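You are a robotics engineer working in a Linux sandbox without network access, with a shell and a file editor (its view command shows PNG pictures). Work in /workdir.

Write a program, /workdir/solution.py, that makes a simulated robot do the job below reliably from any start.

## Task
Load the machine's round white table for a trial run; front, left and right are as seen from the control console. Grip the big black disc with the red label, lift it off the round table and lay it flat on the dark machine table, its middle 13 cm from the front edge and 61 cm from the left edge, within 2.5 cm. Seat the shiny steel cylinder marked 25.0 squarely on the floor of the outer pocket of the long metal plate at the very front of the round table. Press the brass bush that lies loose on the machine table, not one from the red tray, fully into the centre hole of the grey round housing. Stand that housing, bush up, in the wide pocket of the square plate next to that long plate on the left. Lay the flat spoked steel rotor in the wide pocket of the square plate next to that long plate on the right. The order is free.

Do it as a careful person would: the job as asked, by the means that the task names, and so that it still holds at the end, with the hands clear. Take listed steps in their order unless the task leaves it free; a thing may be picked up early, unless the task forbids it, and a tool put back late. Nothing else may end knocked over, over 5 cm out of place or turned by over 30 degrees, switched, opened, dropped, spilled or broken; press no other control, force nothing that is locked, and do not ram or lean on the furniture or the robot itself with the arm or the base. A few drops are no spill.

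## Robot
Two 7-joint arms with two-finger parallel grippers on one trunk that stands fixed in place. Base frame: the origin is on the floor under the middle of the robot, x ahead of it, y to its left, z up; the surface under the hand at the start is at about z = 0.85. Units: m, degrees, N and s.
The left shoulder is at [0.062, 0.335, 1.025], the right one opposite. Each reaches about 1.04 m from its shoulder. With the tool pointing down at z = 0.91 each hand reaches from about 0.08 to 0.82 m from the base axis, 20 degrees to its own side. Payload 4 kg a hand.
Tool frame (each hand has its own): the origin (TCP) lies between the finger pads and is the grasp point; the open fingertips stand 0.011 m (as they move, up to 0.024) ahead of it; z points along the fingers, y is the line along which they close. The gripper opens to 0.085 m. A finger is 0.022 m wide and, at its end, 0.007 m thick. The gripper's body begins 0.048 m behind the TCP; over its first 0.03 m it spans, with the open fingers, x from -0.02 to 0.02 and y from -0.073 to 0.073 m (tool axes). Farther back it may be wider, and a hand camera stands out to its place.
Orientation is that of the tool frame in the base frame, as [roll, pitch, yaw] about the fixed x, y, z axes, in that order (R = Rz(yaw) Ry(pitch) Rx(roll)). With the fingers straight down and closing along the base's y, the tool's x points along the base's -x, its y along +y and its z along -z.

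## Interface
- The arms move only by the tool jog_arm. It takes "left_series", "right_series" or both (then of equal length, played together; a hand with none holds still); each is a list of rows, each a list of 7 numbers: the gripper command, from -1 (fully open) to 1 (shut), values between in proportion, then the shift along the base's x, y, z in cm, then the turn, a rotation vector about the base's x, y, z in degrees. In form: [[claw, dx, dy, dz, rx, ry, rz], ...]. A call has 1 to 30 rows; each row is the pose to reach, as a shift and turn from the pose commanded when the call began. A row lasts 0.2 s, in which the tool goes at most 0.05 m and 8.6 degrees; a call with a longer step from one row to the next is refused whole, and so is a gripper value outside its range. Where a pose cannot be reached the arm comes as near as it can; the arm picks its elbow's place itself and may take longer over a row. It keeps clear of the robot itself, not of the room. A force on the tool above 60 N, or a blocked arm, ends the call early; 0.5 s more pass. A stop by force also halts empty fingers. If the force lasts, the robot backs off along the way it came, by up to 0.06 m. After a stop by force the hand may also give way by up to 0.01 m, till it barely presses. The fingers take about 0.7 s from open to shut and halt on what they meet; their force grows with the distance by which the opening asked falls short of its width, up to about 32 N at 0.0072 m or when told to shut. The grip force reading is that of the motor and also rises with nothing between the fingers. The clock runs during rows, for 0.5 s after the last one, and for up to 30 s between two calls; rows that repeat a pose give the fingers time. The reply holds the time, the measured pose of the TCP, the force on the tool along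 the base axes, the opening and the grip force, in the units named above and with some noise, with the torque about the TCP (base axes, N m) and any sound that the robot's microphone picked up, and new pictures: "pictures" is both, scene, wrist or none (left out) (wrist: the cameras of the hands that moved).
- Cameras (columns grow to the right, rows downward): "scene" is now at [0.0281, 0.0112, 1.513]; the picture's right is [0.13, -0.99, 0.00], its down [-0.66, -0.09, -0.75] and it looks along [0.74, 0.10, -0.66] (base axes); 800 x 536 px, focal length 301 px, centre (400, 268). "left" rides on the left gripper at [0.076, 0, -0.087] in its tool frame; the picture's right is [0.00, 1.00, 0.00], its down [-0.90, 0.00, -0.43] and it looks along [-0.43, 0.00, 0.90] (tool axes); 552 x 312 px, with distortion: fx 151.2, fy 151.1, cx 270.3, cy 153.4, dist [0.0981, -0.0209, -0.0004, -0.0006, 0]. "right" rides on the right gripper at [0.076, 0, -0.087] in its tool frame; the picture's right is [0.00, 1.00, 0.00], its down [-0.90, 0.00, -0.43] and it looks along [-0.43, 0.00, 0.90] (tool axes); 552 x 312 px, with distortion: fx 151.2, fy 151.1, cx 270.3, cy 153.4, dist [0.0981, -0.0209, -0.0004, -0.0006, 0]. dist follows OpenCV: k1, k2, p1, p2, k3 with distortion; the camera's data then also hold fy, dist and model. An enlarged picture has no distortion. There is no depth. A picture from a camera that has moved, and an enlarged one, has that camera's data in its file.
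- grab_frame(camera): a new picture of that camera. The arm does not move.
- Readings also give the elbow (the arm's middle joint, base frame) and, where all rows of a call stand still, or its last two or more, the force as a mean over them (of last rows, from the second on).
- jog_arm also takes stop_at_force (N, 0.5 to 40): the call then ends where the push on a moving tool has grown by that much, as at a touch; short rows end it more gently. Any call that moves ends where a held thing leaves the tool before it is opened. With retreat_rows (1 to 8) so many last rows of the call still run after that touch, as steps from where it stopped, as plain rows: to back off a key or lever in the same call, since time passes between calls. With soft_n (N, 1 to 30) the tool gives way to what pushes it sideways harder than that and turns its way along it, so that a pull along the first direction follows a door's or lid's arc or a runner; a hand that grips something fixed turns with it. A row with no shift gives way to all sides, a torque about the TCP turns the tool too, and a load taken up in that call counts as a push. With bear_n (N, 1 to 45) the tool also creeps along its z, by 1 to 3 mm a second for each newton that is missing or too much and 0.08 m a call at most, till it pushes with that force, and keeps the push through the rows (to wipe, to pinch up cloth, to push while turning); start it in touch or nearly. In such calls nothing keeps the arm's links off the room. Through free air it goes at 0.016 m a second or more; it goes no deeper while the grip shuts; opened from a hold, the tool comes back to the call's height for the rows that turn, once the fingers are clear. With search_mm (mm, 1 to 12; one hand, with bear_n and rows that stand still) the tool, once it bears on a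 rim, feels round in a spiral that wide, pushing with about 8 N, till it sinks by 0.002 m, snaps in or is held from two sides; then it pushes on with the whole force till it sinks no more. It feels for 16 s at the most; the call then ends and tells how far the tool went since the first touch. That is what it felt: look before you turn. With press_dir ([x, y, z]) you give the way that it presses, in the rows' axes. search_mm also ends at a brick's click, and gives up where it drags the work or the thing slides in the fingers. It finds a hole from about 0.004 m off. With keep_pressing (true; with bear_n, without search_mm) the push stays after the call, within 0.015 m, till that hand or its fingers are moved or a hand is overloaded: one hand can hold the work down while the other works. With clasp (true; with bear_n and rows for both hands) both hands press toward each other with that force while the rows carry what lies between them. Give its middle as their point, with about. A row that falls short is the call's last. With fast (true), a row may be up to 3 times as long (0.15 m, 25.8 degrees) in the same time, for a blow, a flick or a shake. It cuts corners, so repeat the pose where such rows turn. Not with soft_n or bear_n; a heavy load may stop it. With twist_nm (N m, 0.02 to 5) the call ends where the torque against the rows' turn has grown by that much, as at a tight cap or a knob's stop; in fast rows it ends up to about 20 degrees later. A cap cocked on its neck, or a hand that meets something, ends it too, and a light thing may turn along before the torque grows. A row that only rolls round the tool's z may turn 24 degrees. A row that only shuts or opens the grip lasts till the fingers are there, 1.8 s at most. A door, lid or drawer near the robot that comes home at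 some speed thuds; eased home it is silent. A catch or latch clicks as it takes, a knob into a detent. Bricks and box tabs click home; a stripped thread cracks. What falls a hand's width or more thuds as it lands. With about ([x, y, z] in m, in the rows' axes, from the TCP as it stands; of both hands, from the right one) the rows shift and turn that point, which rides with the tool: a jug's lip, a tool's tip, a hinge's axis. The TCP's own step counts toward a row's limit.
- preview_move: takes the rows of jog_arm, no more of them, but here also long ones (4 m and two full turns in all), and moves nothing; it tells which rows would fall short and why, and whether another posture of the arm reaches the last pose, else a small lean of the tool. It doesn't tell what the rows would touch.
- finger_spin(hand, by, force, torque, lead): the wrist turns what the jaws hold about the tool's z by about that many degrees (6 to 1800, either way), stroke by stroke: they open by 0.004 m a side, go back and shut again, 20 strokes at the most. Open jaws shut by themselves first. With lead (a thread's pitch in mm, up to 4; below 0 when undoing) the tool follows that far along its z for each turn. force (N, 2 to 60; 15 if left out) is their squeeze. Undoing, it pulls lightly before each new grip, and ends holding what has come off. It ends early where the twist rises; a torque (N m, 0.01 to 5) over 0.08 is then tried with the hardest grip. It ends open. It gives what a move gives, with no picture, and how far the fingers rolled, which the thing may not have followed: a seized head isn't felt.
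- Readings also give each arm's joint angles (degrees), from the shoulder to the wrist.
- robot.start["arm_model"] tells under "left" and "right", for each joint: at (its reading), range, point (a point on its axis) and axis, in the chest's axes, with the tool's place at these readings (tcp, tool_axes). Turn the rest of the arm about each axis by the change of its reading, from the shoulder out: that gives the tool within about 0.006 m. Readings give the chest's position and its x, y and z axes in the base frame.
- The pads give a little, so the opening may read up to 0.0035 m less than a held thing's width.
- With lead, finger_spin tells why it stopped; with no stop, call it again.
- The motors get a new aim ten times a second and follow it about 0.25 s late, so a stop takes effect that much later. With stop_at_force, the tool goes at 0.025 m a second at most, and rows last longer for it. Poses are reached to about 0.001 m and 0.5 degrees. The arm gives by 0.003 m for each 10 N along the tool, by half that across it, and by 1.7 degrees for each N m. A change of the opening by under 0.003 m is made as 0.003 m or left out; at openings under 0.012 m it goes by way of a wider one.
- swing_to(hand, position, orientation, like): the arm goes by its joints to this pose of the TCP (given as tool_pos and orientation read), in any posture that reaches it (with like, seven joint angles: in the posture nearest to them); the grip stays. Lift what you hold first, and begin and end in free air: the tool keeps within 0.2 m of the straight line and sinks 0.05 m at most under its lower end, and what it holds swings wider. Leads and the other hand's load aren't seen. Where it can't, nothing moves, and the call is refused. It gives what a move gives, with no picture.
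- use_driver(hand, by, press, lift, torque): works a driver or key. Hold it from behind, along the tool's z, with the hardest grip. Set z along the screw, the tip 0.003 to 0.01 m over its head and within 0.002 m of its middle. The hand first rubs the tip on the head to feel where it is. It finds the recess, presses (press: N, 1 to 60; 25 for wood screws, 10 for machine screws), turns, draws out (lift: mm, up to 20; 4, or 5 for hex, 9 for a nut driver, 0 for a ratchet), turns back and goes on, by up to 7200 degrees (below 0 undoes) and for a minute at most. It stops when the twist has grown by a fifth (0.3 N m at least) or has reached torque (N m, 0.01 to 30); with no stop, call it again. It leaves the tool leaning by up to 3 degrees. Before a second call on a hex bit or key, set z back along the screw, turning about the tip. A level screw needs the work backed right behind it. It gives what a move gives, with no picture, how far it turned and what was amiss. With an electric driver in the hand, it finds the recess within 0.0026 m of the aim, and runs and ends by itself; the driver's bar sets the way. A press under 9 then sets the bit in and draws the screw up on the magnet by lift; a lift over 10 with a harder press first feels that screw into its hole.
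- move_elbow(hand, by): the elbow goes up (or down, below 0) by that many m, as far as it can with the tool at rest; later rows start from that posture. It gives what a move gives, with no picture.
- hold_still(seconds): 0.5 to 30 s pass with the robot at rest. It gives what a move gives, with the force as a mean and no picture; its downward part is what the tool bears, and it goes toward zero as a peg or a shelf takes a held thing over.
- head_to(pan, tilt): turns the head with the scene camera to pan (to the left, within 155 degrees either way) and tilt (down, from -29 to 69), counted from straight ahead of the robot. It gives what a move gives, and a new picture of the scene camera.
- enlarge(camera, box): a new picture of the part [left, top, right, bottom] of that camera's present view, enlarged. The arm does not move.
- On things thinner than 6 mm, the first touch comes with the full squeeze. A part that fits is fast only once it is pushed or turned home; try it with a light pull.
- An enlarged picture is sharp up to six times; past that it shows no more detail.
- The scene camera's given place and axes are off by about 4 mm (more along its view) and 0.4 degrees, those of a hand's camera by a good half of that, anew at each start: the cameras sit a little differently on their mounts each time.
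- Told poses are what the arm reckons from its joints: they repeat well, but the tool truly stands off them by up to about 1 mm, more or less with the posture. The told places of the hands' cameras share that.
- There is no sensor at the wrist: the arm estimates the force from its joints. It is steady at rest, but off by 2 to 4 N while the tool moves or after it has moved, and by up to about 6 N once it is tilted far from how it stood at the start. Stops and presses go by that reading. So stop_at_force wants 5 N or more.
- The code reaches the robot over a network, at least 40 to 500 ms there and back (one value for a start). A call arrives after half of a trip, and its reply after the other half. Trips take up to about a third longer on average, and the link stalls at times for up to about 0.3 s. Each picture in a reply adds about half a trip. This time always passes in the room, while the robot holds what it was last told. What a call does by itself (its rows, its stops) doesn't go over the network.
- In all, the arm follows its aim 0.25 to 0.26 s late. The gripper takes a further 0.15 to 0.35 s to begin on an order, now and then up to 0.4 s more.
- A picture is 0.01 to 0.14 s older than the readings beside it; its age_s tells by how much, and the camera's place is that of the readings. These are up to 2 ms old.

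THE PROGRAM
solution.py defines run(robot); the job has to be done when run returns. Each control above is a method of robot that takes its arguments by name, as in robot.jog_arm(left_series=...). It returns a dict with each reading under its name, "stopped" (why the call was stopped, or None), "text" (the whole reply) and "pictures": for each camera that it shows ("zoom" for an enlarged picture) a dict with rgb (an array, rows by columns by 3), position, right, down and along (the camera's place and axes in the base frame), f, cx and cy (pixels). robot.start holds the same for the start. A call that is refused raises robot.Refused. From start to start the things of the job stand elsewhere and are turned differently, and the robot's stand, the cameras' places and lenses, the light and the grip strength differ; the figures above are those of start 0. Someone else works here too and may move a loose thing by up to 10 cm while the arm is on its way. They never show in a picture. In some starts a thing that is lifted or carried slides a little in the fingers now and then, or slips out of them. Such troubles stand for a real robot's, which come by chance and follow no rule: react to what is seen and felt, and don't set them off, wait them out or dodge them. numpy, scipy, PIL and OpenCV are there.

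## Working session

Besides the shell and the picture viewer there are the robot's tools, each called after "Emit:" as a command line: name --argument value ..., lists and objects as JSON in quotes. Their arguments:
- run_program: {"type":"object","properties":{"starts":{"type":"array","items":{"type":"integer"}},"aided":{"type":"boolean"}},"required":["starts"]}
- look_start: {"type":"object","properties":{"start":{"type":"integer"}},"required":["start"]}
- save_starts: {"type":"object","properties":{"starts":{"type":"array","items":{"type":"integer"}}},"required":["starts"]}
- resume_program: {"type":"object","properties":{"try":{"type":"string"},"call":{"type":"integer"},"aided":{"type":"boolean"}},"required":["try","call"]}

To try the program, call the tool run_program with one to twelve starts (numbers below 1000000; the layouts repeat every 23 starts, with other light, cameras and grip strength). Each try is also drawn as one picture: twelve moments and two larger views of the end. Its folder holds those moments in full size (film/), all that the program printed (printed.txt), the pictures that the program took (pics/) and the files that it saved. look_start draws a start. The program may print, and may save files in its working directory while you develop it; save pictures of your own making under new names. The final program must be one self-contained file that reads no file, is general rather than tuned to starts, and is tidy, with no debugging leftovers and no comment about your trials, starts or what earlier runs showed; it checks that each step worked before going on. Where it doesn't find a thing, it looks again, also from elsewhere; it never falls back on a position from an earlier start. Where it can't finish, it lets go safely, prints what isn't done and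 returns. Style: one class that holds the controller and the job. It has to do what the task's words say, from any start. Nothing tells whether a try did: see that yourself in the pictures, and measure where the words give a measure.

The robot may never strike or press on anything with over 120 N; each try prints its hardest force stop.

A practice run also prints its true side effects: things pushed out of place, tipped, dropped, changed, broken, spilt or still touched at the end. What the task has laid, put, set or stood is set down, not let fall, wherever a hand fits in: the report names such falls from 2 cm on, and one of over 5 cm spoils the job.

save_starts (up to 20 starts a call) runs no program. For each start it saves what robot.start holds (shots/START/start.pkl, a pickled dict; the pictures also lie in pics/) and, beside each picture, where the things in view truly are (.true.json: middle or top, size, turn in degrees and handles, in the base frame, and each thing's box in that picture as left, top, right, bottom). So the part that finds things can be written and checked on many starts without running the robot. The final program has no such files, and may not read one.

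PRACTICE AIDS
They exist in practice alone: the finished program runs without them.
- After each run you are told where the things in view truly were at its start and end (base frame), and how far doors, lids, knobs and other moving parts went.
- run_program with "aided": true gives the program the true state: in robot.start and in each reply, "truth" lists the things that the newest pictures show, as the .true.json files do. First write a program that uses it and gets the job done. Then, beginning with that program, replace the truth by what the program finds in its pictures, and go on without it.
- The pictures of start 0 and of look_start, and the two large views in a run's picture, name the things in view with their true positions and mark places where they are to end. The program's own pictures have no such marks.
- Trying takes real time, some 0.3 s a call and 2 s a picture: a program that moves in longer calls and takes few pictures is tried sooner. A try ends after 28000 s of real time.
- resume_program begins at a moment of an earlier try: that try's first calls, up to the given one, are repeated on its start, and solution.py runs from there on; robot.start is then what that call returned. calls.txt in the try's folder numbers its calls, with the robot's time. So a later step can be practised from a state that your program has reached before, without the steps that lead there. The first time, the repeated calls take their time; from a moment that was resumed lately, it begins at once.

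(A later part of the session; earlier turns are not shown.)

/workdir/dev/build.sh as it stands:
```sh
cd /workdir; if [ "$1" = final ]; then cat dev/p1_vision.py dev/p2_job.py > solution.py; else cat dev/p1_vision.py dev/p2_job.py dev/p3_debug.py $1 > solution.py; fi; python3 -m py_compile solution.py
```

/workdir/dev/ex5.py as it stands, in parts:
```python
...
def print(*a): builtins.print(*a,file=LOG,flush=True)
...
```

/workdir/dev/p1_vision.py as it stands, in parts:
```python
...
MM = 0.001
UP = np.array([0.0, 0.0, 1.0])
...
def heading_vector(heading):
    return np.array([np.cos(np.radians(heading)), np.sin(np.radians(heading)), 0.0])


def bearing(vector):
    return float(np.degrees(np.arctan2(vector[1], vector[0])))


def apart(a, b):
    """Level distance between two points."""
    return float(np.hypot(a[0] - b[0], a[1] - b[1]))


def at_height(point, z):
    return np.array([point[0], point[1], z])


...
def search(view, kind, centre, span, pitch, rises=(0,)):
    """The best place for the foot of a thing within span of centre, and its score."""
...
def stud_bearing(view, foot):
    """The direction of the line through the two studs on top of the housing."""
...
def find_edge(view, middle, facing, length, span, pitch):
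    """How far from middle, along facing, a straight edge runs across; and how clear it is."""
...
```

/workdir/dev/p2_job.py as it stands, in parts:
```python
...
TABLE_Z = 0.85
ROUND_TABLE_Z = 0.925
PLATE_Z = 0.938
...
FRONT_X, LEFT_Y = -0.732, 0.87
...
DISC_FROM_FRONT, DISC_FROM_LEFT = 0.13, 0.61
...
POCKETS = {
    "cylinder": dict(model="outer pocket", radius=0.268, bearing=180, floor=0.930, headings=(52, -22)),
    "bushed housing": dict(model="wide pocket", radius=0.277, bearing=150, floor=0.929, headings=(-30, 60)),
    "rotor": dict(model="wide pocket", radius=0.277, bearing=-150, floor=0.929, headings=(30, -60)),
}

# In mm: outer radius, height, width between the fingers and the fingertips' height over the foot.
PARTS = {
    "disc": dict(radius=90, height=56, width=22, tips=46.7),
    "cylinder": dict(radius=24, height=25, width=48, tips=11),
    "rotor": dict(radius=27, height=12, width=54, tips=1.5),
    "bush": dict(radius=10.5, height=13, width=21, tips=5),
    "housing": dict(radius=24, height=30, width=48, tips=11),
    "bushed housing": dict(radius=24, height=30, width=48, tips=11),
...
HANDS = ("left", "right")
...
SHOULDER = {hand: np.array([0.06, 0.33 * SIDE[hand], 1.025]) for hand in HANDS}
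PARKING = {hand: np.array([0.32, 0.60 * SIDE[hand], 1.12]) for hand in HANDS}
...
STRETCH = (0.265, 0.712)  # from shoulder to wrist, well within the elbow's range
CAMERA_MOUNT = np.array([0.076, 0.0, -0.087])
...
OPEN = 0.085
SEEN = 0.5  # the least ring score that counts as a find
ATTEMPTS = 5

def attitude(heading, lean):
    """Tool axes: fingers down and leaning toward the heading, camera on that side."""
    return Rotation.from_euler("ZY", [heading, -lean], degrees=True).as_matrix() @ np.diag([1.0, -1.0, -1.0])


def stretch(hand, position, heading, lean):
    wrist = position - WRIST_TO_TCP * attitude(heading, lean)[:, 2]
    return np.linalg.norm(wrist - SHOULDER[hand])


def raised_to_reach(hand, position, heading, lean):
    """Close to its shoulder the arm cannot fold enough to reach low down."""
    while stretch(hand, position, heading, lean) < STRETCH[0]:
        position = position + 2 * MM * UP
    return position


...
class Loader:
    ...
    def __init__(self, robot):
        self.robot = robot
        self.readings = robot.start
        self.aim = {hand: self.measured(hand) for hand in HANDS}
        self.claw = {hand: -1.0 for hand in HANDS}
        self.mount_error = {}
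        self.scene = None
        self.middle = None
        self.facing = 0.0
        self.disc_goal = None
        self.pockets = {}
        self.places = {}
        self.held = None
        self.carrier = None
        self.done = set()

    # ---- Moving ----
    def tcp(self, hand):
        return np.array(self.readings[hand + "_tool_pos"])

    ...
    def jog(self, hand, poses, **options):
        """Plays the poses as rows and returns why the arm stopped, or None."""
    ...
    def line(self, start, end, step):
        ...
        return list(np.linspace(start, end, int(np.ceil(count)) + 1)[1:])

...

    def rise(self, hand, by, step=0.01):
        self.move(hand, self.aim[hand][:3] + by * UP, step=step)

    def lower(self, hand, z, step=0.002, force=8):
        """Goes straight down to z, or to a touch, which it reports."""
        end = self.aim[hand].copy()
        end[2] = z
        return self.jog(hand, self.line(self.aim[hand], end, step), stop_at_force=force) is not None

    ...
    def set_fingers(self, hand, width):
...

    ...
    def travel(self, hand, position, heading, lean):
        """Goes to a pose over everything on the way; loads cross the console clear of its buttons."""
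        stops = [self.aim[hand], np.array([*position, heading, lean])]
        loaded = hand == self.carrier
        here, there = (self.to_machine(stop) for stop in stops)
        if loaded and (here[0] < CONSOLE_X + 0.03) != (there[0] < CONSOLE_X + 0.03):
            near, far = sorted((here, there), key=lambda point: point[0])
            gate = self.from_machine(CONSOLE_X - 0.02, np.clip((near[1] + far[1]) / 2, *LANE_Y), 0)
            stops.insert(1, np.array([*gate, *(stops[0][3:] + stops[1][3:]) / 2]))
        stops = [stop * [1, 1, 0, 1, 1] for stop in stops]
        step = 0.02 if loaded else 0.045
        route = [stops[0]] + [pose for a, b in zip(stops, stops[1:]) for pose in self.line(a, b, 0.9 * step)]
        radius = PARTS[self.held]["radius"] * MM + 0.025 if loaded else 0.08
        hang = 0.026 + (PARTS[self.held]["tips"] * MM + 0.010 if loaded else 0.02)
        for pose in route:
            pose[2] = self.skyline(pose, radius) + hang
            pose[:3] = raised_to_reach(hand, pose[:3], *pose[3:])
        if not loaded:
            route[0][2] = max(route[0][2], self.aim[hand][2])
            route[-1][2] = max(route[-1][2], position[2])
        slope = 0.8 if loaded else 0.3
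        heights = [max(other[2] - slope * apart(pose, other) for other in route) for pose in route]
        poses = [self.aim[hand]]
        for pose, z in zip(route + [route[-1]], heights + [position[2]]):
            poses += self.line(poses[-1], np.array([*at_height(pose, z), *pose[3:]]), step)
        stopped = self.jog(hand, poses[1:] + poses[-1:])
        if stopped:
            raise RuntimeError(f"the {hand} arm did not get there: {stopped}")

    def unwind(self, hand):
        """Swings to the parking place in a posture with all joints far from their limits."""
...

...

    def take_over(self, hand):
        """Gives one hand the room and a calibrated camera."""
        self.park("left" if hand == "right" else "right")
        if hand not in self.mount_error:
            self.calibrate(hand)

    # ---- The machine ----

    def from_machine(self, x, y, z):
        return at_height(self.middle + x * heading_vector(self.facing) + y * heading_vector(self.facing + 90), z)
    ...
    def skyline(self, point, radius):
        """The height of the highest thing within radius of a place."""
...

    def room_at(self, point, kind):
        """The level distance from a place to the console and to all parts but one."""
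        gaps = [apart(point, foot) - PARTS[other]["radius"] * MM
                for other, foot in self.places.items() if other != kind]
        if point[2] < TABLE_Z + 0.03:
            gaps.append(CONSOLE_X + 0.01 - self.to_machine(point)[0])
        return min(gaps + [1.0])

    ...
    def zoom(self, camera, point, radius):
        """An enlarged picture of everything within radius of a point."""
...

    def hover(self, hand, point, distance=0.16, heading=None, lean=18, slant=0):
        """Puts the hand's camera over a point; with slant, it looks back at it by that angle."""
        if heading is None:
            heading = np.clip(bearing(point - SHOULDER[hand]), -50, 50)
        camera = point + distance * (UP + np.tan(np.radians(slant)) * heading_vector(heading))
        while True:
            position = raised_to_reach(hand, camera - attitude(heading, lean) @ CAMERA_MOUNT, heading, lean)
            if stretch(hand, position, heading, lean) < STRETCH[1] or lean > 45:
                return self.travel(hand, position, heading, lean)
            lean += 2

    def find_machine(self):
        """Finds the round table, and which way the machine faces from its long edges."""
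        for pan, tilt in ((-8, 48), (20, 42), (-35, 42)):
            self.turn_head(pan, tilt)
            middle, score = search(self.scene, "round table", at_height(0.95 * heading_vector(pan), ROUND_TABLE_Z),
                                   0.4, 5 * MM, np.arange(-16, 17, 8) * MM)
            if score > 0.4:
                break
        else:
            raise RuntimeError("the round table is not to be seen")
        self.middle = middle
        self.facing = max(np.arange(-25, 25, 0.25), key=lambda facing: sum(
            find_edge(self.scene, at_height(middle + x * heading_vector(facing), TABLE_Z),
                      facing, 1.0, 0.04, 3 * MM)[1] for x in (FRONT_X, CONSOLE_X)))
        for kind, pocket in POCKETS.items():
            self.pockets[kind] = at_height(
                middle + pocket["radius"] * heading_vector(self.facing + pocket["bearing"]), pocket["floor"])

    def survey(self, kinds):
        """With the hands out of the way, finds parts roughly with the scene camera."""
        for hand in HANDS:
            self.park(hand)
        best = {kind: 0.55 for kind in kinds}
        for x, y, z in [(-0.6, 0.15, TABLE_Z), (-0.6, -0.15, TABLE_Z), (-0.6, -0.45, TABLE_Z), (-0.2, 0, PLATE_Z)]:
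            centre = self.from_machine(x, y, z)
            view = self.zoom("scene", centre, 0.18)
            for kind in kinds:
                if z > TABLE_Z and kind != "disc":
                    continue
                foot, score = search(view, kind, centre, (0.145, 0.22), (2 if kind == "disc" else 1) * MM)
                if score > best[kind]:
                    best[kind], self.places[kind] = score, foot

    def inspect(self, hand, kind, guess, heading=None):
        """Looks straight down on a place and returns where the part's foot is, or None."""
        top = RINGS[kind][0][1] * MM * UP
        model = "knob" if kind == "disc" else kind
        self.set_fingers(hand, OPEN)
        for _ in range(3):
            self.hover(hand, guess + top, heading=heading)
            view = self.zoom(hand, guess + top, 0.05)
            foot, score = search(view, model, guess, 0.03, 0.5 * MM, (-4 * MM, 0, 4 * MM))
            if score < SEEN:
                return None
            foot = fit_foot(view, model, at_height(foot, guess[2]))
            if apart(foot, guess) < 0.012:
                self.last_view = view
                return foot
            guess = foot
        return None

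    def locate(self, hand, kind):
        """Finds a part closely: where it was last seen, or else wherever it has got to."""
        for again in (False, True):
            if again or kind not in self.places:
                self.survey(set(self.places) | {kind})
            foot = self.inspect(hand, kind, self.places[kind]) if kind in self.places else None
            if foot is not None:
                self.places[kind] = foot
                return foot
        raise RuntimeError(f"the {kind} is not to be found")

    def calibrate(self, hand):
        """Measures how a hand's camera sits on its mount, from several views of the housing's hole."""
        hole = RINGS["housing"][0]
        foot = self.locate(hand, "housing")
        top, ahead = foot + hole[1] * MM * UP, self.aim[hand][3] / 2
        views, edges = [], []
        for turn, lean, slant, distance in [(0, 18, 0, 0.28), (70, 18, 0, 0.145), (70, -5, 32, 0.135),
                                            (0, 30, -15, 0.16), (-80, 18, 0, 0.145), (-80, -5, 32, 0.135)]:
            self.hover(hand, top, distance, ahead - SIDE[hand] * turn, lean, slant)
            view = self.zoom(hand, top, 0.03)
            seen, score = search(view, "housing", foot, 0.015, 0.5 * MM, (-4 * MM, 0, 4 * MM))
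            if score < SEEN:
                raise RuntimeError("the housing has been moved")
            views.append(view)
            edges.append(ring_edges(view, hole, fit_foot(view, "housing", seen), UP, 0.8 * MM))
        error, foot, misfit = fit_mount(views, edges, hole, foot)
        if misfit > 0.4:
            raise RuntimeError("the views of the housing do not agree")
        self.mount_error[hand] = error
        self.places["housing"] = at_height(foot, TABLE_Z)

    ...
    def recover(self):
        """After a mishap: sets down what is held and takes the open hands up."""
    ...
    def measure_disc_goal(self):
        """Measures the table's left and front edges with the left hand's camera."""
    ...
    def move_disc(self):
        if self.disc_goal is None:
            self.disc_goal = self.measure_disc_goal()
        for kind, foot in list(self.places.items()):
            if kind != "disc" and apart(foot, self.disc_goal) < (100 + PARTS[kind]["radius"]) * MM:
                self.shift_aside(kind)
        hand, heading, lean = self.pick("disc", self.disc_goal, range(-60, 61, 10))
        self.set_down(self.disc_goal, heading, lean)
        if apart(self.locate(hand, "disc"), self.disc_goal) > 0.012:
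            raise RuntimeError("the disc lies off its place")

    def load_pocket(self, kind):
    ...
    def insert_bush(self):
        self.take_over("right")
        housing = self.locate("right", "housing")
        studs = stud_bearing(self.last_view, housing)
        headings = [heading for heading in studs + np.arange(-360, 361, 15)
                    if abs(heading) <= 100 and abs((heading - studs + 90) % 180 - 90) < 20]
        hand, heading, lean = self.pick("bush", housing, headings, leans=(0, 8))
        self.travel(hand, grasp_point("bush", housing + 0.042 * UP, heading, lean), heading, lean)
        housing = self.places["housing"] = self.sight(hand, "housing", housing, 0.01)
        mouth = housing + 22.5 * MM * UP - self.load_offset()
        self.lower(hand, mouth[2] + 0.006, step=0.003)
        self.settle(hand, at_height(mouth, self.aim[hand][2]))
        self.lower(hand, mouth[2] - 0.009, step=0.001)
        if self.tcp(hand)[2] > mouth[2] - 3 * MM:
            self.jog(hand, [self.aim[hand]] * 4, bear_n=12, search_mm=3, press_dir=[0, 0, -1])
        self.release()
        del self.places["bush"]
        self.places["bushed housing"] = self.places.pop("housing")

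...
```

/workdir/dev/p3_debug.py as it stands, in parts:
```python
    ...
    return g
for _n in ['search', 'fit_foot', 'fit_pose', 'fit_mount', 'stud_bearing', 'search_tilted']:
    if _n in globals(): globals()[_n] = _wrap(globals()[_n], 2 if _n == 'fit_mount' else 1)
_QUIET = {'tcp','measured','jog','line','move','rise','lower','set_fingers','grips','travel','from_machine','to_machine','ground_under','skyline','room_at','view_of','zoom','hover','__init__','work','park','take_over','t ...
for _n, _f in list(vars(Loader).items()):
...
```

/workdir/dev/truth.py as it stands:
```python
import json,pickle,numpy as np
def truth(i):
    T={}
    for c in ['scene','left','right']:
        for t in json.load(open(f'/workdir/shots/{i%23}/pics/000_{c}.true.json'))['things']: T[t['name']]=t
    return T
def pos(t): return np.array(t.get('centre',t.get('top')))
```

```bash
cd /workdir && cut -c1-210 runs/008_start0/log.txt | head -150; ls runs/008_start0
```

```text
   TRUE disc [0.78, -0.135, 0.967] 0 [0.939, 0.995]
   TRUE setting master [0.413, -0.113, 0.862] 0 [0.85, 0.875]
   TRUE tall housing [0.388, -0.225, 0.865] 0 [0.85, 0.88]
   TRUE rotor [0.4, -0.525, 0.856] 0 [0.85, 0.862]
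   TRUE brass bush [0.45, -0.24, 0.856] 0 [0.85, 0.863]
> unwind left
  #1 swing l 5.2 [320.3 599.8 1120.4] (-179.9,-9.9,0.1) F (-0.6,0.1,1.4) w 85.1 J (-36,3,18,91,-9,81,55)  
> unwind right
  #2 swing r 12.4 [320.0 -599.9 1120.1] (-179.9,-10.1,0.1) F (1.5,1.1,-0.6) w 85.1 J (-41,3,13,90,-9,80,55)  
> find_machine 
  #3 head_to 
  = search round table [940.8 -132.2 925.0] 0.4 -> ([985.8 -97.2 925.0],0.8017)
> survey (disc,cylinder,rotor,bush,housing)
  #4 enlarge scene
  = search disc [385.8 52.8 850.0] (0.145,0.22) -> ([395.8 -111.2 850.0],0.2564)
  = search cylinder [385.8 52.8 850.0] (0.145,0.22) -> ([407.8 -110.2 850.0],0.9907)
  = search rotor [385.8 52.8 850.0] (0.145,0.22) -> ([416.8 -112.2 850.0],0.4995)
  = search bush [385.8 52.8 850.0] (0.145,0.22) -> ([529.8 233.8 850.0],0.3963)
  = search housing [385.8 52.8 850.0] (0.145,0.22) -> ([370.8 -107.2 850.0],0.4544)
  #5 enlarge scene
  = search disc [385.8 -247.2 850.0] (0.145,0.22) -> ([415.8 -221.2 850.0],0.3574)
  = search cylinder [385.8 -247.2 850.0] (0.145,0.22) -> ([407.8 -110.2 850.0],0.9897)
  = search rotor [385.8 -247.2 850.0] (0.145,0.22) -> ([416.8 -112.2 850.0],0.4963)
  = search bush [385.8 -247.2 850.0] (0.145,0.22) -> ([443.8 -236.2 850.0],0.9783)
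  = search housing [385.8 -247.2 850.0] (0.145,0.22) -> ([382.8 -221.2 850.0],0.8328)
  #6 enlarge scene
  = search disc [385.8 -547.2 850.0] (0.145,0.22) -> ([425.8 -471.2 850.0],0.1912)
  = search cylinder [385.8 -547.2 850.0] (0.145,0.22) -> ([384.8 -510.2 850.0],0.6331)
  = search rotor [385.8 -547.2 850.0] (0.145,0.22) -> ([392.8 -517.2 850.0],0.686)
  = search bush [385.8 -547.2 850.0] (0.145,0.22) -> ([240.8 -767.2 850.0],0)
  = search housing [385.8 -547.2 850.0] (0.145,0.22) -> ([387.8 -508.2 850.0],0.6002)
  #7 enlarge scene
  = search disc [785.8 -97.2 938.0] (0.145,0.22) -> ([769.8 -131.2 938.0],0.6245)
> move_disc 
  > measure_disc_goal 
    > calibrate left
      > locate left housing
        > inspect left housing [382.8 -221.2 850.0]
          #8 jog_a l 23.6 [353.4 -186.3 925.7] (-180,-17.9,-50) F (-0.7,1,0.3) w 85.1 J (40,38,-38,86,38,49,-40)  
          #9 enlarge left
          = search housing [382.8 -221.2 850.0] 0.03 -> ([386.3 -226.2 850.0],0.8645)
          = fit_foot housing [386.3 -226.2 850.0] -> [386.7 -226.2 850.0]
        = inspect left housing [382.8 -221.2 850.0] -> [386.7 -226.2 850.0]
      = locate left housing -> [386.7 -226.2 850.0]
      #10 jog_a l 26.9 [345.2 -206.8 1045.4] (-179.9,-17.9,-25.4) F (0.6,0.9,0.2) w 85.1 J (52,36,-33,64,34,75,-58)  
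      #11 enlarge left
      = search housing [386.7 -226.2 850.0] 0.015 -> ([387.7 -226.7 850.0],0.8299)
      = fit_foot housing [387.7 -226.7 850.0] -> [388.1 -226.6 850.0]
      #12 jog_a l 31.8 [390.3 -181.0 910.8] (-179.9,-18,-95.1) F (0.1,-1.2,0) w 85.1 J (23,50,-54,79,36,54,17)  
      #13 enlarge left
      = search housing [386.7 -226.2 850.0] 0.015 -> ([386.2 -225.7 850.0],0.8426)
      = fit_foot housing [386.2 -225.7 850.0] -> [386.4 -225.5 850.0]
      #14 jog_a l 34.6 [386.9 -227.1 927.1] (-179.9,4.8,-95) F (-0.9,1.1,0.6) w 85.1 J (50,62,-44,35,40,96,21)  
      #15 enlarge left
      = search housing [386.7 -226.2 850.0] 0.015 -> ([386.7 -226.7 850.0],0.8411)
      = fit_foot housing [386.7 -226.7 850.0] -> [386.5 -226.7 850.0]
      #16 jog_a l 39.2 [327.1 -198.6 918.8] (-179.8,-30,-25.1) F (1,0,0.7) w 85.1 J (63,35,-18,94,50,45,-86)  
      #17 enlarge left
      = search housing [386.7 -226.2 850.0] 0.015 -> ([387.2 -226.7 850.0],0.8372)
      = fit_foot housing [387.2 -226.7 850.0] -> [387.0 -226.5 850.0]
      #18 jog_a l 43.8 [384.9 -215.4 925.3] (180,-44.3,46.4) F (-0.2,1.8,1.6) w 85.1 J (76,77,3,7,39,116,-110)  
      !! calibrate RuntimeError('the left arm did not get there: it fell short')
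    !! measure_disc_goal RuntimeError('the left arm did not get there: it fell short')
  !! move_disc RuntimeError('the left arm did not get there: it fell short')
> recover 
> move_disc 
  > measure_disc_goal 
    > calibrate left
      > locate left housing
        > inspect left housing [386.7 -226.2 850.0]
          #19 jog_a l 49.0 [358.1 -191.4 926.6] (179.9,-18,-50.2) F (1.5,-0.3,-0.3) w 85.1 J (41,39,-36,85,36,49,-38)  
          #20 enlarge left
          = search housing [386.7 -226.2 850.0] 0.03 -> ([386.7 -226.7 850.0],0.8656)
          = fit_foot housing [386.7 -226.7 850.0] -> [386.9 -226.6 850.0]
        = inspect left housing [386.7 -226.2 850.0] -> [386.9 -226.6 850.0]
      = locate left housing -> [386.9 -226.6 850.0]
      #21 jog_a l 52.4 [346.0 -207.5 1046.4] (179.9,-17.9,-25.2) F (1.3,1.7,1.4) w 85.1 J (52,35,-31,64,32,74,-58)  
      #22 enlarge left
      = search housing [386.9 -226.6 850.0] 0.015 -> ([387.9 -226.6 854.0],0.8197)
      = fit_foot housing [387.9 -226.6 854.0] -> [387.9 -226.7 854.0]
      #23 jog_a l 57.3 [390.9 -181.5 911.9] (-179.8,-18,-95.2) F (-0.5,-0.7,0.8) w 85.1 J (24,50,-54,79,36,54,17)  
      #24 enlarge left
      = search housing [386.9 -226.6 850.0] 0.015 -> ([385.9 -225.6 850.0],0.843)
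      = fit_foot housing [385.9 -225.6 850.0] -> [386.3 -225.7 850.0]
      #25 jog_a l 60.0 [387.0 -228.1 928.0] (-179.8,4.9,-95.4) F (0.9,-1,1.9) w 85.1 J (51,62,-43,35,39,96,22)  
      #26 enlarge left
      = search housing [386.9 -226.6 850.0] 0.015 -> ([386.4 -226.6 850.0],0.8437)
      = fit_foot housing [386.4 -226.6 850.0] -> [386.2 -226.6 850.0]
      #27 jog_a l 64.7 [327.8 -199.6 919.6] (-179.9,-30.1,-25.3) F (0.4,0.8,2.8) w 85.1 J (64,34,-16,94,50,44,-85)  
      #28 enlarge left
      = search housing [386.9 -226.6 850.0] 0.015 -> ([386.9 -226.6 850.0],0.8418)
      = fit_foot housing [386.9 -226.6 850.0] -> [387.0 -226.5 850.0]
      #29 jog_a l 69.3 [385.2 -216.5 926.1] (179.9,-44.3,46) F (-0.4,1.4,1.1) w 85.1 J (76,77,5,8,36,115,-110)  
      !! calibrate RuntimeError('the left arm did not get there: it fell short')
    !! measure_disc_goal RuntimeError('the left arm did not get there: it fell short')
  !! move_disc RuntimeError('the left arm did not get there: it fell short')
> recover 
> load_pocket cylinder
  > pick cylinder [717.8 -97.2 930.0] (52,-22)
    > plan_grasp cylinder [407.8 -110.2 850.0] [717.8 -97.2 930.0]
    = plan_grasp cylinder [407.8 -110.2 850.0] [717.8 -97.2 930.0] -> (right,12,0,52)
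    #30 jog_a l 76.1 [319.8 599.9 1119.7] (-179.9,-9.9,0.3) F (0.3,2,0.7) w 85.1 J (67,-41,67,92,38,94,4)  
    > calibrate right
      > locate right housing
        > inspect right housing [386.9 -226.6 850.0]
          #31 jog_a r 79.8 [343.8 -239.9 926.5] (180,-18,17.7) F (1.9,1.4,-0.6) w 85.1 J (-21,-2,-37,137,-4,27,5)  
          #32 enlarge right
          = search housing [386.9 -226.6 850.0] 0.03 -> ([391.9 -222.6 854.0],0.8728)
          = fit_foot housing [391.9 -222.6 850.0] -> [392.0 -222.6 850.0]
        = inspect right housing [386.9 -226.6 850.0] -> [392.0 -222.6 850.0]
      = locate right housing -> [392.0 -222.6 850.0]
      #33 jog_a r 82.5 [347.0 -229.7 1046.6] (-179.8,-18,8.7) F (0.8,-0.1,-1.3) w 85.1 J (-26,-15,-36,119,-10,56,2)  
      #34 enlarge right
      = search housing [392.0 -222.6 850.0] 0.015 -> ([392.5 -222.6 854.0],0.8279)
      = fit_foot housing [392.5 -222.6 854.0] -> [392.5 -222.6 854.0]
      #35 jog_a r 87.5 [382.9 -266.8 911.1] (-180,-17.8,78.7) F (1.5,0.2,0.8) w 85.1 J (-16,13,-12,124,-22,43,99)  
      #36 enlarge right
      = search housing [392.0 -222.6 850.0] 0.015 -> ([389.0 -221.6 854.0],0.814)
      = fit_foot housing [389.0 -221.6 854.0] -> [389.1 -221.4 854.0]
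      #37 jog_a r 90.2 [392.6 -221.5 927.1] (180,5.3,78.6) F (1.6,0.9,0.1) w 85.1 J (19,16,-3,112,6,55,52)  
      #38 enlarge right
      = search housing [392.0 -222.6 850.0] 0.015 -> ([388.5 -220.6 850.0],0.7812)
      = fit_foot housing [388.5 -220.6 850.0] -> [388.6 -220.6 850.0]
      #39 jog_a r 95.0 [327.7 -232.7 985.3] (179.8,-29.7,8.7) F (2.5,-0.2,-2.5) w 85.1 J (0,-19,-22,140,0,28,-14)  
      #40 enlarge right
      = search housing [392.0 -222.6 850.0] 0.015 -> ([391.5 -223.1 854.0],0.8934)
      = fit_foot housing [391.5 -223.1 854.0] -> [391.7 -223.1 854.0]
      #41 jog_a r 100.0 [377.4 -179.9 911.2] (-179.9,-18,-71.4) F (0.1,0.6,0.8) w 85.1 J (-97,-35,-111,112,-18,55,-80)  
      #42 enlarge right
      = search housing [392.0 -222.6 850.0] 0.015 -> ([391.5 -227.1 854.0],0.8096)
      = fit_foot housing [391.5 -227.1 854.0] -> [391.6 -227.2 854.0]
      #43 jog_a r 102.7 [392.0 -223.6 927.6] (179.7,5.1,-71.5) F (1.5,0.6,1.1) w 85.1 J (-125,-24,-120,113,-29,61,-52)  
      #44 enlarge right
      = search housing [392.0 -222.6 850.0] 0.015 -> ([392.0 -227.6 850.0],0.8448)
      = fit_foot housing [392.0 -227.6 850.0] -> [392.1 -227.7 850.0]
      = fit_mount (6.1,22.5,1,1.5) [392.0 -222.6 850.0] -> ((0.0008637,0.002937,0.001375,-0.0004177,0.003868,-0.01167),[389.5 -224.7 849.7],0.1088)
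    > locate right cylinder
      > inspect right cylinder [407.8 -110.2 850.0]
        #45 jog_a r 108.4 [369.2 -135.1 928.9] (-179.8,-17.8,32.1) F (1.6,0.1,-1.8) w 85.1 J (-118,-8,-142,127,-16,29,20)  
        #46 enlarge right
        = search cylinder [407.8 -110.2 850.0] 0.03 -> ([414.3 -112.7 854.0],0.9827)
        = fit_foot cylinder [414.3 -112.7 850.0] -> [414.4 -112.6 850.0]
      = inspect right cylinder [407.8 -110.2 850.0] -> [414.4 -112.6 850.0]
    = locate right cylinder -> [414.4 -112.6 850.0]
    > plan_grasp cylinder [414.4 -112.6 850.0] [717.8 -97.2 930.0]
    = plan_grasp cylinder [414.4 -112.6 850.0] [717.8 -97.2 930.0] -> (right,12,0,52)
    #47 jog_a r 111.0 [369.2 -135.1 928.9] (-179.8,-17.8,32) F (1.5,0,-1.8) w 62.5 J (-118,-8,-142,127,-16,29,20)  
    #48 jog_a r 113.6 [414.2 -112.8 905.1] (179.9,-11.7,-0.2) F (1.5,0.8,0.6) w 62.0 J (-113,-24,-135,114,-18,40,-13)  
    > sight right cylinder [414.4 -112.6 850.0]
      #49 enlarge right
calls.txt
film
film.png
log.txt
pics
printed.txt
solution.py
```

View /workdir/start0/pics/000_scene.png

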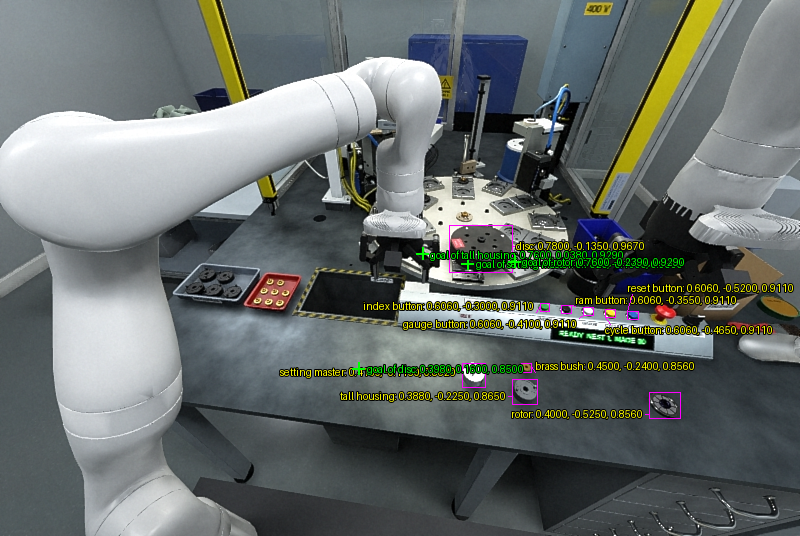

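```bash
cd /workdir && cut -c1-230 runs/008_start0/log.txt | sed -n 150,185p; python3 - <<'E'
import pickle
s=pickle.load(open('/workdir/shots/0/start.pkl','rb'))
print(s.keys())
import pprint
for h in ('left','right'):
    m=s['arm_model'][h]
    print(h, type(m))
    if isinstance(m,dict):
        for k,v in m.items(): print(' ',k,v)
print([k for k in s['arm_model']])
E
```

```text
      #49 enlarge right
      = search cylinder [414.4 -112.6 850.0] 0.01 -> ([414.4 -113.0 850.0],0.9427)
      = fit_foot cylinder [414.4 -113.0 850.0] -> [414.5 -113.0 850.0]
    = sight right cylinder [414.4 -112.6 850.0] -> [414.5 -113.0 850.0]
    #50 jog_a r 116.4 [414.1 -113.1 883.1] (179.9,-11.7,-0.2) F (1.3,-0.1,0) w 62.0 J (-116,-26,-138,116,-20,36,-12) {'stop_at_force': 8} 
    #51 jog_a r 118.2 [414.1 -112.9 883.5] (180,-11.8,-0.1) F (1.3,-0.6,-0.1) w 47.5 J (-116,-26,-138,116,-20,36,-12)  
    #52 jog_a r 120.0 [414.5 -112.4 895.0] (180,-11.8,-0.2) F (2.2,0.6,-4.8) w 47.5 J (-115,-25,-137,114,-18,38,-13)  
       TRUE setting master [0.413, -0.113, 0.874] 0 [0.861, 0.886]
  = pick cylinder [717.8 -97.2 930.0] (52,-22) -> (right,52,12)
  #53 jog_a r 126.6 [683.8 -140.5 1017.4] (179.8,-12.4,51.8) F (0.1,0.6,7.5) w 47.5 J (-154,-46,-141,49,-37,84,55)  
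     TRUE setting master [0.683, -0.142, 0.996] 1 [0.984, 1.009]
  !! load_pocket RuntimeError('the right arm did not get there: it fell short')
> recover 
  #54 jog_a r 128.0 [683.6 -140.9 1018.8] (-179.8,-11.9,51.6) F (1.8,1.1,-4) w 47.5 J (-155,-46,-141,48,-37,85,55)  
     TRUE setting master [0.683, -0.142, 0.998] 0 [0.985, 1.01]
  !! recover RuntimeError('the right arm did not get there: it fell short')
Traceback (most recent call last):
  File "solution.py", line 806, in work
    step()
    ~~~~^^
  File "solution.py", line 797, in <lambda>
    ("seat the cylinder", lambda: self.load_pocket("cylinder")),
                                  ~~~~~~~~~~~~~~~~^^^^^^^^^^^^
  File "solution.py", line 837, in g
    try: r = f(*a, **k)
             ~^^^^^^^^^
  File "solution.py", line 742, in load_pocket
    self.travel(hand, grasp_point(kind, short, heading, lean), heading, lean)
    ~~~~~~~~~~~^^^^^^^^^^^^^^^^^^^^^^^^^^^^^^^^^^^^^^^^^^^^^^^^^^^^^^^^^^^^^^
  File "solution.py", line 415, in travel
    raise RuntimeError(f"the {hand} arm did not get there: {stopped}")
RuntimeError: the right arm did not get there: it fell short

During handling of the above exception, another exception occurred:

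Traceback (most recent call last):
dict_keys(['stopped', 'text', 'time_s', 'left_tool_pos', 'left_orientation', 'left_wrist_force', 'left_torque', 'left_width', 'left_grasp_force', 'left_joint angles', 'left_elbow', 'right_tool_pos', 'right_orientation', 'right_wrist_force', 'right_torque', 'right_width', 'right_grasp_force', 'right_joint angles', 'right_elbow', 'chest position', 'chest axes', 'head pan, tilt', 'pictures', 'arm_model'])
left <class 'dict'>
  at [23.25, 23.77, -17.79, 64.01, 7.04, 93.23, 140.76]
  range [[-175.0, 175.0], [-126.0, 126.0], [-175.0, 175.0], [2.0, 145.0], [-175.0, 175.0], [-117.0, 117.0], [-175.0, 175.0]]
  point [[0.06, 0.33, -0.1284], [0.0621, 0.3349, 0.0], [0.1426, 0.3073, 0.1925], [0.2164, 0.269, 0.3858], [0.3736, 0.1325, 0.3983], [0.4555, 0.0655, 0.4043], [0.4552, 0.0653, 0.2368]]
  axis [[0.0, 0.0, -1.0], [0.3947, 0.9188, 0.0], [0.3704, -0.1591, 0.9152], [0.6327, 0.7645, -0.1231], [0.7736, -0.6312, 0.056], [0.6322, 0.7748, -0.0008], [-0.0008, -0.0004, -1.0]]
  slides [False, False, False, False, False, False, False]
  tcp [0.4551, 0.0653, 0.0948]
  tool_axes [[-1.0, -0.0004, 0.0008], [-0.0004, 1.0, -0.0004], [-0.0008, -0.0004, -1.0]]
right <class 'dict'>
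  at [99.86, -11.5, 74.93, 78.81, 11.45, 103.86, 157.57]
  range [[-175.0, 175.0], [-126.0, 126.0], [-175.0, 175.0], [2.0, 145.0], [-175.0, 175.0], [-117.0, 117.0], [-175.0, 175.0]]
  point [[0.06, -0.33, -0.1284], [0.0653, -0.3291, 0.0], [0.0788, -0.3693, 0.2062], [0.0833, -0.4049, 0.4135], [0.2676, -0.3221, 0.465], [0.3625, -0.2827, 0.4905], [0.3627, -0.2824, 0.3231]]
  axis [[0.0, 0.0, 1.0], [-0.9852, -0.1713, 0.0], [-0.0341, 0.1963, -0.9799], [-0.4183, 0.8877, 0.1924], [-0.897, -0.3704, -0.241], [-0.3816, 0.9243, -0.0002], [-0.0014, -0.0003, 1.0]]
  slides [False, False, False, False, False, False, False]
  tcp [0.3629, -0.2824, 0.181]
  tool_axes [[-1.0, -0.0001, -0.0014], [-0.0001, 1.0, 0.0003], [0.0014, 0.0003, -1.0]]
['left', 'right']
```

```bash
cd /workdir/dev && python3 - <<'E'
from truth import *
for i in range(23):
    T=truth(i)
    f=lambda n: ('%4d %4d'%tuple(np.round(pos(T[n])[:2]*1000))) if n in T else '   -    -'
    print('%2d'%i,'disc',f('disc'),'| cyl',f('setting master'),'| hous',f('tall housing'),'| rot',f('rotor'),'| bush',f('brass bush'))
print(list(truth(0)))
E
```

```text
 0 disc  780 -135 | cyl  413 -113 | hous  388 -225 | rot  400 -525 | bush  450 -240
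 1 disc  680 -135 | cyl  198  -56 | hous  213 -144 | rot  356 -471 | bush  350 -240
 2 disc  730 -135 | cyl  456 -153 | hous  365 -161 | rot  441 -475 | bush  400 -240
 3 disc  780 -135 | cyl  360  -88 | hous  349 -180 | rot  506 -405 | bush  450 -240
 4 disc  680 -135 | cyl  395 -356 | hous  371 -130 | rot  403 -531 | bush  350 -240
 5 disc  680 -135 | cyl  309   11 | hous  254 -166 | rot  204 -553 | bush  508  431
 6 disc  730  -85 | cyl  257 -200 | hous  432  -47 | rot  455 -438 | bush  400 -190
 7 disc  730  -35 | cyl  400   94 | hous  291  -12 | rot  323 -162 | bush  400 -140
 8 disc  680 -135 | cyl  229 -205 | hous  385  -75 | rot  322 -155 | bush  468  431
 9 disc  730 -135 | cyl  345   19 | hous  440 -105 | rot  286 -328 | bush  400 -240
10 disc  730  -85 | cyl  399 -113 | hous  313  -65 | rot  416 -353 | bush  400 -190
11 disc  730  -35 | cyl  412  -31 | hous  373   44 | rot  258 -114 | bush  400 -140
12 disc  730  -85 | cyl  294  -69 | hous  403  -31 | rot  446 -443 | bush  400 -190
13 disc  780  -85 | cyl  392 -181 | hous  377  -96 | rot  332 -261 | bush  450 -190
14 disc  680 -135 | cyl  341   24 | hous  391  -73 | rot  219 -548 | bush  350 -240
15 disc  730  -85 | cyl  395 -102 | hous  322  -64 | rot  400 -448 | bush  400 -190
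16 disc  780  -85 | cyl  361    1 | hous  391 -132 | rot  326 -252 | bush  450 -190
17 disc  730  -85 | cyl  447  -91 | hous  306    1 | rot  289 -306 | bush  400 -190
18 disc  730  -85 | cyl  261  -29 | hous  458  -75 | rot  288 -183 | bush  518  481
19 disc  730  -35 | cyl  477  220 | hous  382  -37 | rot  357 -437 | bush  400 -140
20 disc  730  -85 | cyl  323 -209 | hous  282 -113 | rot  382 -117 | bush  400 -190
21 disc  730  -85 | cyl  415  -93 | hous  341  -41 | rot  338 -523 | bush  400 -190
22 disc  680 -135 | cyl  272 -194 | hous  316  -23 | rot  372 -419 | bush  350 -240
['disc', 'machine table front', 'setting master', 'first housing nest', 'tall housing', 'sixth wide nest', 'rotor', 'first wide nest', 'brass bush', 'index button', 'ram button', 'gauge button', 'cycle button', 'reset button']
```

```bash
cd /workdir && python3 - <<'E'
import re
p='dev/p2_job.py'; s=open(p).read()
def rep(a,b,cnt=1):
    global s
    assert s.count(a)==cnt,(a,s.count(a))
    s=s.replace(a,b)
def meth(name,new):
    global s
    m=re.search(r'    def '+name+r'\(.*?(?=\n    def |\n    # ----|\n\ndef run)',s,re.S)
    s=s[:m.start()]+new.strip('\n')+'\n'+s[m.end():]
rep("        self.done = set()\n","        self.hang = 0.0\n")
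meth('move','''
    def follow(self, hand, poses):
        """Plays poses that lead through free air."""
        stopped = self.jog(hand, poses + poses[-1:])
        if stopped:
            raise RuntimeError(f"the {hand} arm did not get there: {stopped}")

    def move(self, hand, position, step=0.02):
        self.follow(hand, self.line(self.aim[hand], np.array([*position, *self.aim[hand][3:]]), step))
''')
meth('rise','''
    def rise(self, hand, by, step=0.01):
        """Goes straight up; a tool that was pressing on something needs a second go."""
        end = self.aim[hand] + [0, 0, by, 0, 0]
        if self.jog(hand, self.line(self.aim[hand], end, step) + [end]):
            self.move(hand, end[:3], step)
''')
rep('''        for pose, z in zip(route + [route[-1]], heights + [position[2]]):
            poses += self.line(poses[-1], np.array([*at_height(pose, z), *pose[3:]]), step)
        stopped = self.jog(hand, poses[1:] + poses[-1:])
        if stopped:
            raise RuntimeError(f"the {hand} arm did not get there: {stopped}")
''','''        for pose, z in zip(route + route[-1:], heights + [route[-1][2]]):
            poses += self.line(poses[-1], np.array([*at_height(pose, z), *pose[3:]]), step)
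        self.follow(hand, poses[1:])
        if position[2] < route[-1][2] and self.lower(hand, position[2], step=0.005, force=10):
            raise RuntimeError(f"something is in the way of the {hand} hand")
''')
rep('''            route[0][2] = max(route[0][2], self.aim[hand][2])
            route[-1][2] = max(route[-1][2], position[2])
''','''            route[0][2] = max(route[0][2], self.aim[hand][2])
        route[-1][2] = max(route[-1][2], position[2])
''')
meth('park','''
    def wound_up(self, hand):
        return max(abs(angle) for angle in self.readings[hand + "_joint angles"][0:5:2]) > 100

    def park(self, hand):
        if np.linalg.norm(self.tcp(hand) - PARKING[hand]) > 0.02:
            try:
                self.travel(hand, PARKING[hand], 0, 10)
            except RuntimeError:
                self.rise(hand, max(0.0, PARKING[hand][2] - self.tcp(hand)[2]), step=0.03)
                self.unwind(hand)
        if self.wound_up(hand):
            self.unwind(hand)
''')
meth('take_over','''
    def take_over(self, hand):
        """Gives one empty hand the room, a good posture and a calibrated camera."""
        self.park("left" if hand == "right" else "right")
        if hand not in self.mount_error:
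            self.calibrate(hand)
        if self.wound_up(hand):
            self.park(hand)
''')
meth('hover','''
    def hover(self, hand, point, distance=0.16, heading=None, lean=18, slant=0):
        """Puts the hand's camera over a point; with slant, it looks back at it by that angle."""
        if heading is None:
            heading = np.clip(bearing(point - SHOULDER[hand]), -65, 65)
        camera = point + distance * (UP + np.tan(np.radians(slant)) * heading_vector(heading))
        for lean in range(lean, 46, 2):
            position = raised_to_reach(hand, camera - attitude(heading, lean) @ CAMERA_MOUNT, heading, lean)
            if stretch(hand, position, heading, lean) < STRETCH[1]:
                position[2] = max(position[2], self.clear_height(hand, position))
                return self.travel(hand, position, heading, lean)
        raise RuntimeError(f"the {hand} hand cannot look that far")
''')
rep('''        radius = PARTS[self.held]["radius"] * MM + 0.025 if loaded else 0.08
        hang = 0.026 + (PARTS[self.held]["tips"] * MM + 0.010 if loaded else 0.02)
        for pose in route:
            pose[2] = self.skyline(pose, radius) + hang
''','''        for pose in route:
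            pose[2] = self.clear_height(hand, pose)
''')
rep('''    def room_at(self''','''    def clear_height(self, hand, point):
        """How high the TCP has to be for the fingers and their load to pass a place."""
        if hand == self.carrier:
            return self.skyline(point, PARTS[self.held]["radius"] * MM + 0.025) + self.hang + 0.013
        return self.skyline(point, 0.08) + 0.046

    def room_at(self''')
meth('survey','''
    def survey(self, kinds):
        """With the hands out of the way, finds parts roughly with the scene camera."""
        for hand in HANDS:
            self.park(hand)
        finds = []
        for x, y, z in [(-0.6, 0.25, TABLE_Z), (-0.6, -0.12, TABLE_Z), (-0.6, -0.5, TABLE_Z), (-0.2, 0, PLATE_Z)]:
            centre = self.from_machine(x, y, z)
            view = self.zoom("scene", centre, 0.18)
            for kind in kinds:
                if z == TABLE_Z or kind == "disc":
                    foot, score = search(view, kind, centre, (0.145, 0.22), (2 if kind == "disc" else 1) * MM)
                    finds.append((score / PARTS[kind]["score"], kind, foot))
        for kind in kinds:
            self.places.pop(kind, None)
        for likeness, kind, foot in sorted(finds, key=lambda find: -find[0]):
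            taken = any(apart(foot, place) < PARTS[other]["radius"] * MM for other, place in self.places.items())
            if likeness > 0.75 and kind not in self.places and not taken:
                self.places[kind] = foot
''')
rep('''# In mm: outer radius, height, width between the fingers and the fingertips' height over the foot.''','''# Outer radius, height, width between the fingers and the fingertips' height over the foot,
# all in mm, and the ring score that the part usually has.''')
for k,v in [('tips=46.7',.65),('height=25, width=48, tips=11',.95),('tips=1.5',.7),('tips=5',.95)]: rep(k+')',k+f', score={v})')
rep('height=30, width=48, tips=11)','height=30, width=48, tips=11, score=0.8)',2)
rep("                self.last_view = view\n","")
rep("        self.set_fingers(hand, OPEN)\n        for _ in range(3):","        if hand != self.carrier:\n            self.set_fingers(hand, OPEN)\n        for _ in range(3):")
rep("self.survey(set(self.places) | {kind})","self.survey({other for other, foot in self.places.items() if foot[2] == TABLE_Z} | {kind})")
rep("self.aim[hand][3] / 2","self.aim[hand][3]")
rep("(-80, 18, 0, 0.145), (-80, -5, 32, 0.135)","(-70, 18, 0, 0.145), (-70, -5, 32, 0.135)")
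rep("stud_bearing(self.last_view, housing)",'stud_bearing(self.zoom("right", housing + 0.03 * UP, 0.04), housing)')
meth('measure_disc_goal','''
    def measure_table(self):
        """Measures the table's left and front edges with the left hand's camera."""
        self.take_over("left")
        shifts = []
        for x, y, facing in ((FRONT_X + 0.15, LEFT_Y, 90), (FRONT_X, LEFT_Y - DISC_FROM_LEFT, 0)):
            middle = self.from_machine(x, y, TABLE_Z)
            for distance, inset in ((0.3, 0.05), (0.25, 0.10), (0.35, 0.02)):
                inward = heading_vector(self.facing - facing)
                self.hover("left", middle + inset * inward, distance, heading=self.facing, lean=15)
                shift, score = find_edge(self.zoom("left", middle, 0.09), middle,
                                         self.facing + facing, 0.14, 0.045, MM)
                if score > 0.4:
                    shifts.append(shift)
                    break
            else:
                raise RuntimeError("the edges of the machine table are not to be seen")
        self.middle = self.from_machine(shifts[1], shifts[0], ROUND_TABLE_Z)
        self.disc_goal = self.from_machine(FRONT_X + DISC_FROM_FRONT, LEFT_Y - DISC_FROM_LEFT, TABLE_Z)
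        for kind, pocket in POCKETS.items():
            self.pockets[kind] = self.from_machine(*pocket["radius"] * heading_vector(pocket["bearing"])[:2],
                                                   pocket["floor"])

    def look_round(self):
        for hand in HANDS:
            if self.middle is None:
                self.unwind(hand)
            self.park(hand)
        self.find_machine()
        self.survey(["disc", "cylinder", "rotor", "bush", "housing"])
        self.measure_table()
''')
rep('''        for kind, pocket in POCKETS.items():
            self.pockets[kind] = at_height(
                middle + pocket["radius"] * heading_vector(self.facing + pocket["bearing"]), pocket["floor"])
''','')
rep('''        if self.disc_goal is None:
            self.disc_goal = self.measure_disc_goal()
''','')
meth('work','''
    def attempt(self, name, step):
        for _ in range(ATTEMPTS):
            try:
                if self.middle is not None:
                    self.recover()
                step()
                return True
            except (RuntimeError, self.robot.Refused) as trouble:
                print(f"Trying to {name}: {trouble}")
        return False

    def work(self):
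        ok = self.attempt("look round", self.look_round)
        disc = ok and self.attempt("lay the disc on the machine table", self.move_disc)
        disc and self.attempt("seat the cylinder", lambda: self.load_pocket("cylinder"))
        disc and self.attempt("lay the rotor in its pocket", lambda: self.load_pocket("rotor"))
        ok = ok and self.attempt("put the bush into the housing", self.insert_bush)
        ok = ok and self.attempt("press the bush home", self.press_bush)
        ok and disc and self.attempt("stand the housing in its pocket", lambda: self.load_pocket("bushed housing"))
        self.attempt("park", lambda: [self.park(hand) for hand in HANDS])
''')
rep("ATTEMPTS = 5","ATTEMPTS = 2")
open(p,'w').write(s)
E
cat > dev/ed.py <<'E'
import re
class Ed:
    def __init__(s,p): s.p='/workdir/dev/'+p; s.s=open(s.p).read()
    def rep(s,a,b,cnt=1):
        assert s.s.count(a)==cnt,(a,s.s.count(a)); s.s=s.s.replace(a,b)
    def meth(s,name,new):
        m=re.search(r'    def '+name+r'\(.*?(?=\n    def |\n    # ----|\n\ndef run)',s.s,re.S)
        s.s=s.s[:m.start()]+(new.strip('\n')+'\n' if new else '')+s.s[m.end()+(0 if new else 1):]
    def fn(s,name,new):
        m=re.search(r'^def '+name+r'\(.*?(?=\n\n\n|\Z)',s.s,re.S|re.M)
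        tail=s.s[m.end():]
        s.s=s.s[:m.start()]+new.strip('\n')+(tail if tail else '\n') if new else s.s[:m.start()]+tail.lstrip('\n')
    def save(s): open(s.p,'w').write(s.s)
E
sed -i "s/'follow','route'}/'follow','route','wound_up','clear_height','attempt'}/; s/'search_tilted'\]/'search_tilted', 'find_edge_']/" dev/p3_debug.py; sh dev/build.sh
```

```text
(no output)
```

Emit:
run_program --starts '[0]' --aided true

```text
start 0: the program ran to its end; ended at 145 s after 73 calls; force stops 0; side effects: disc is still touched; picture: runs/009_start0/film.png
truly, at the start (base frame, m): disc middle [0.78, -0.135, 0.967], turned -90.0 degrees; machine table front top [0.398, -0.14, 0.85], turned -90.0 degrees; setting master middle [0.413, -0.113, 0.862], turned -38.0 degrees; first housing nest top [0.732, -0.1, 0.93], turned 180.0 degrees; tall housing middle [0.388, -0.225, 0.865], turned -74.0 degrees; sixth wide nest top [0.76, 0.038, 0.929], turned 150.0 degrees; rotor middle [0.4, -0.525, 0.856], turned -21.0 degrees; first wide nest top [0.76, -0.239, 0.929], turned -150.0 degrees; brass bush middle [0.45, -0.24, 0.856], turned -90.0 degrees; index button middle [0.606, -0.3, 0.911], slid to -0.0 (shut 0.0, open 0.005); ram button middle [0.606, -0.355, 0.911], slid to -0.0 (shut 0.0, open 0.005); gauge button middle [0.606, -0.41, 0.911], slid to -0.0 (shut 0.0, open 0.005); cycle button middle [0.606, -0.465, 0.911], slid to -0.0 (shut 0.0, open 0.005); reset button middle [0.606, -0.52, 0.911], slid to -0.0 (shut 0.0, open 0.005)
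truly, at the end (base frame, m): disc middle [0.4, 0.148, 0.914], turned -90.0 degrees; machine table front top [0.398, -0.14, 0.85], turned -90.0 degrees; setting master middle [0.413, -0.113, 0.862], turned -38.0 degrees; first housing nest top [0.732, -0.1, 0.93], turned 180.0 degrees; tall housing middle [0.388, -0.225, 0.865], turned -74.0 degrees; sixth wide nest top [0.76, 0.038, 0.929], turned 150.0 degrees; rotor middle [0.4, -0.525, 0.856], turned -21.0 degrees; first wide nest top [0.76, -0.239, 0.929], turned -150.0 degrees; brass bush middle [0.568, 0.431, 0.86], turned -90.0 degrees; brass bush middle [0.608, 0.431, 0.86], turned -90.0 degrees; housing middle [0.585, 0.584, 0.867], turned -6.0 degrees; housing middle [0.585, 0.645, 0.867], turned -43.0 degrees; brass bush middle [0.568, 0.465, 0.86], turned -90.0 degrees; brass bush middle [0.568, 0.499, 0.86], turned -90.0 degrees; housing middle [0.585, 0.706, 0.867], turned -80.0 degrees; brass bush middle [0.608, 0.465, 0.86], turned -90.0 degrees
truly, parts that move: index button slides from 0 (shut) to 5 (open) mm: -0 at the start, -0 to -0 on the way, -0 at the end; ram button slides from 0 (shut) to 5 (open) mm: -0 at the start, -0 to -0 on the way, -0 at the end; gauge button slides from 0 (shut) to 5 (open) mm: -0 at the start, -0 to -0 on the way, -0 at the end; cycle button slides from 0 (shut) to 5 (open) mm: -0 at the start, -0 to -0 on the way, -0 at the end; reset button slides from 0 (shut) to 5 (open) mm: -0 at the start, -0 to -0 on the way, -0 at the end; emergency stop slides from 0 (shut) to 8 (open) mm: 0 at the start, 0 to 0 on the way, 0 at the end; lamp switch turns from 0 (shut) to 90 (open) degrees: 90 at the start, 90 to 90 on the way, 90 at the end; round table turns from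 0 (shut) to 360 (open) degrees: -0 at the start, -0 to -0 on the way, -0 at the end
Trying to lay the disc on the machine table: the knob is not where it should be
Trying to lay the disc on the machine table: the knob is not where it should be
Trying to put the bush into the housing: the knob is not where it should be
Trying to put the bush into the housing: the knob is not where it should be
Trying to park: the knob is not where it should be
Trying to park: the knob is not where it should be
```

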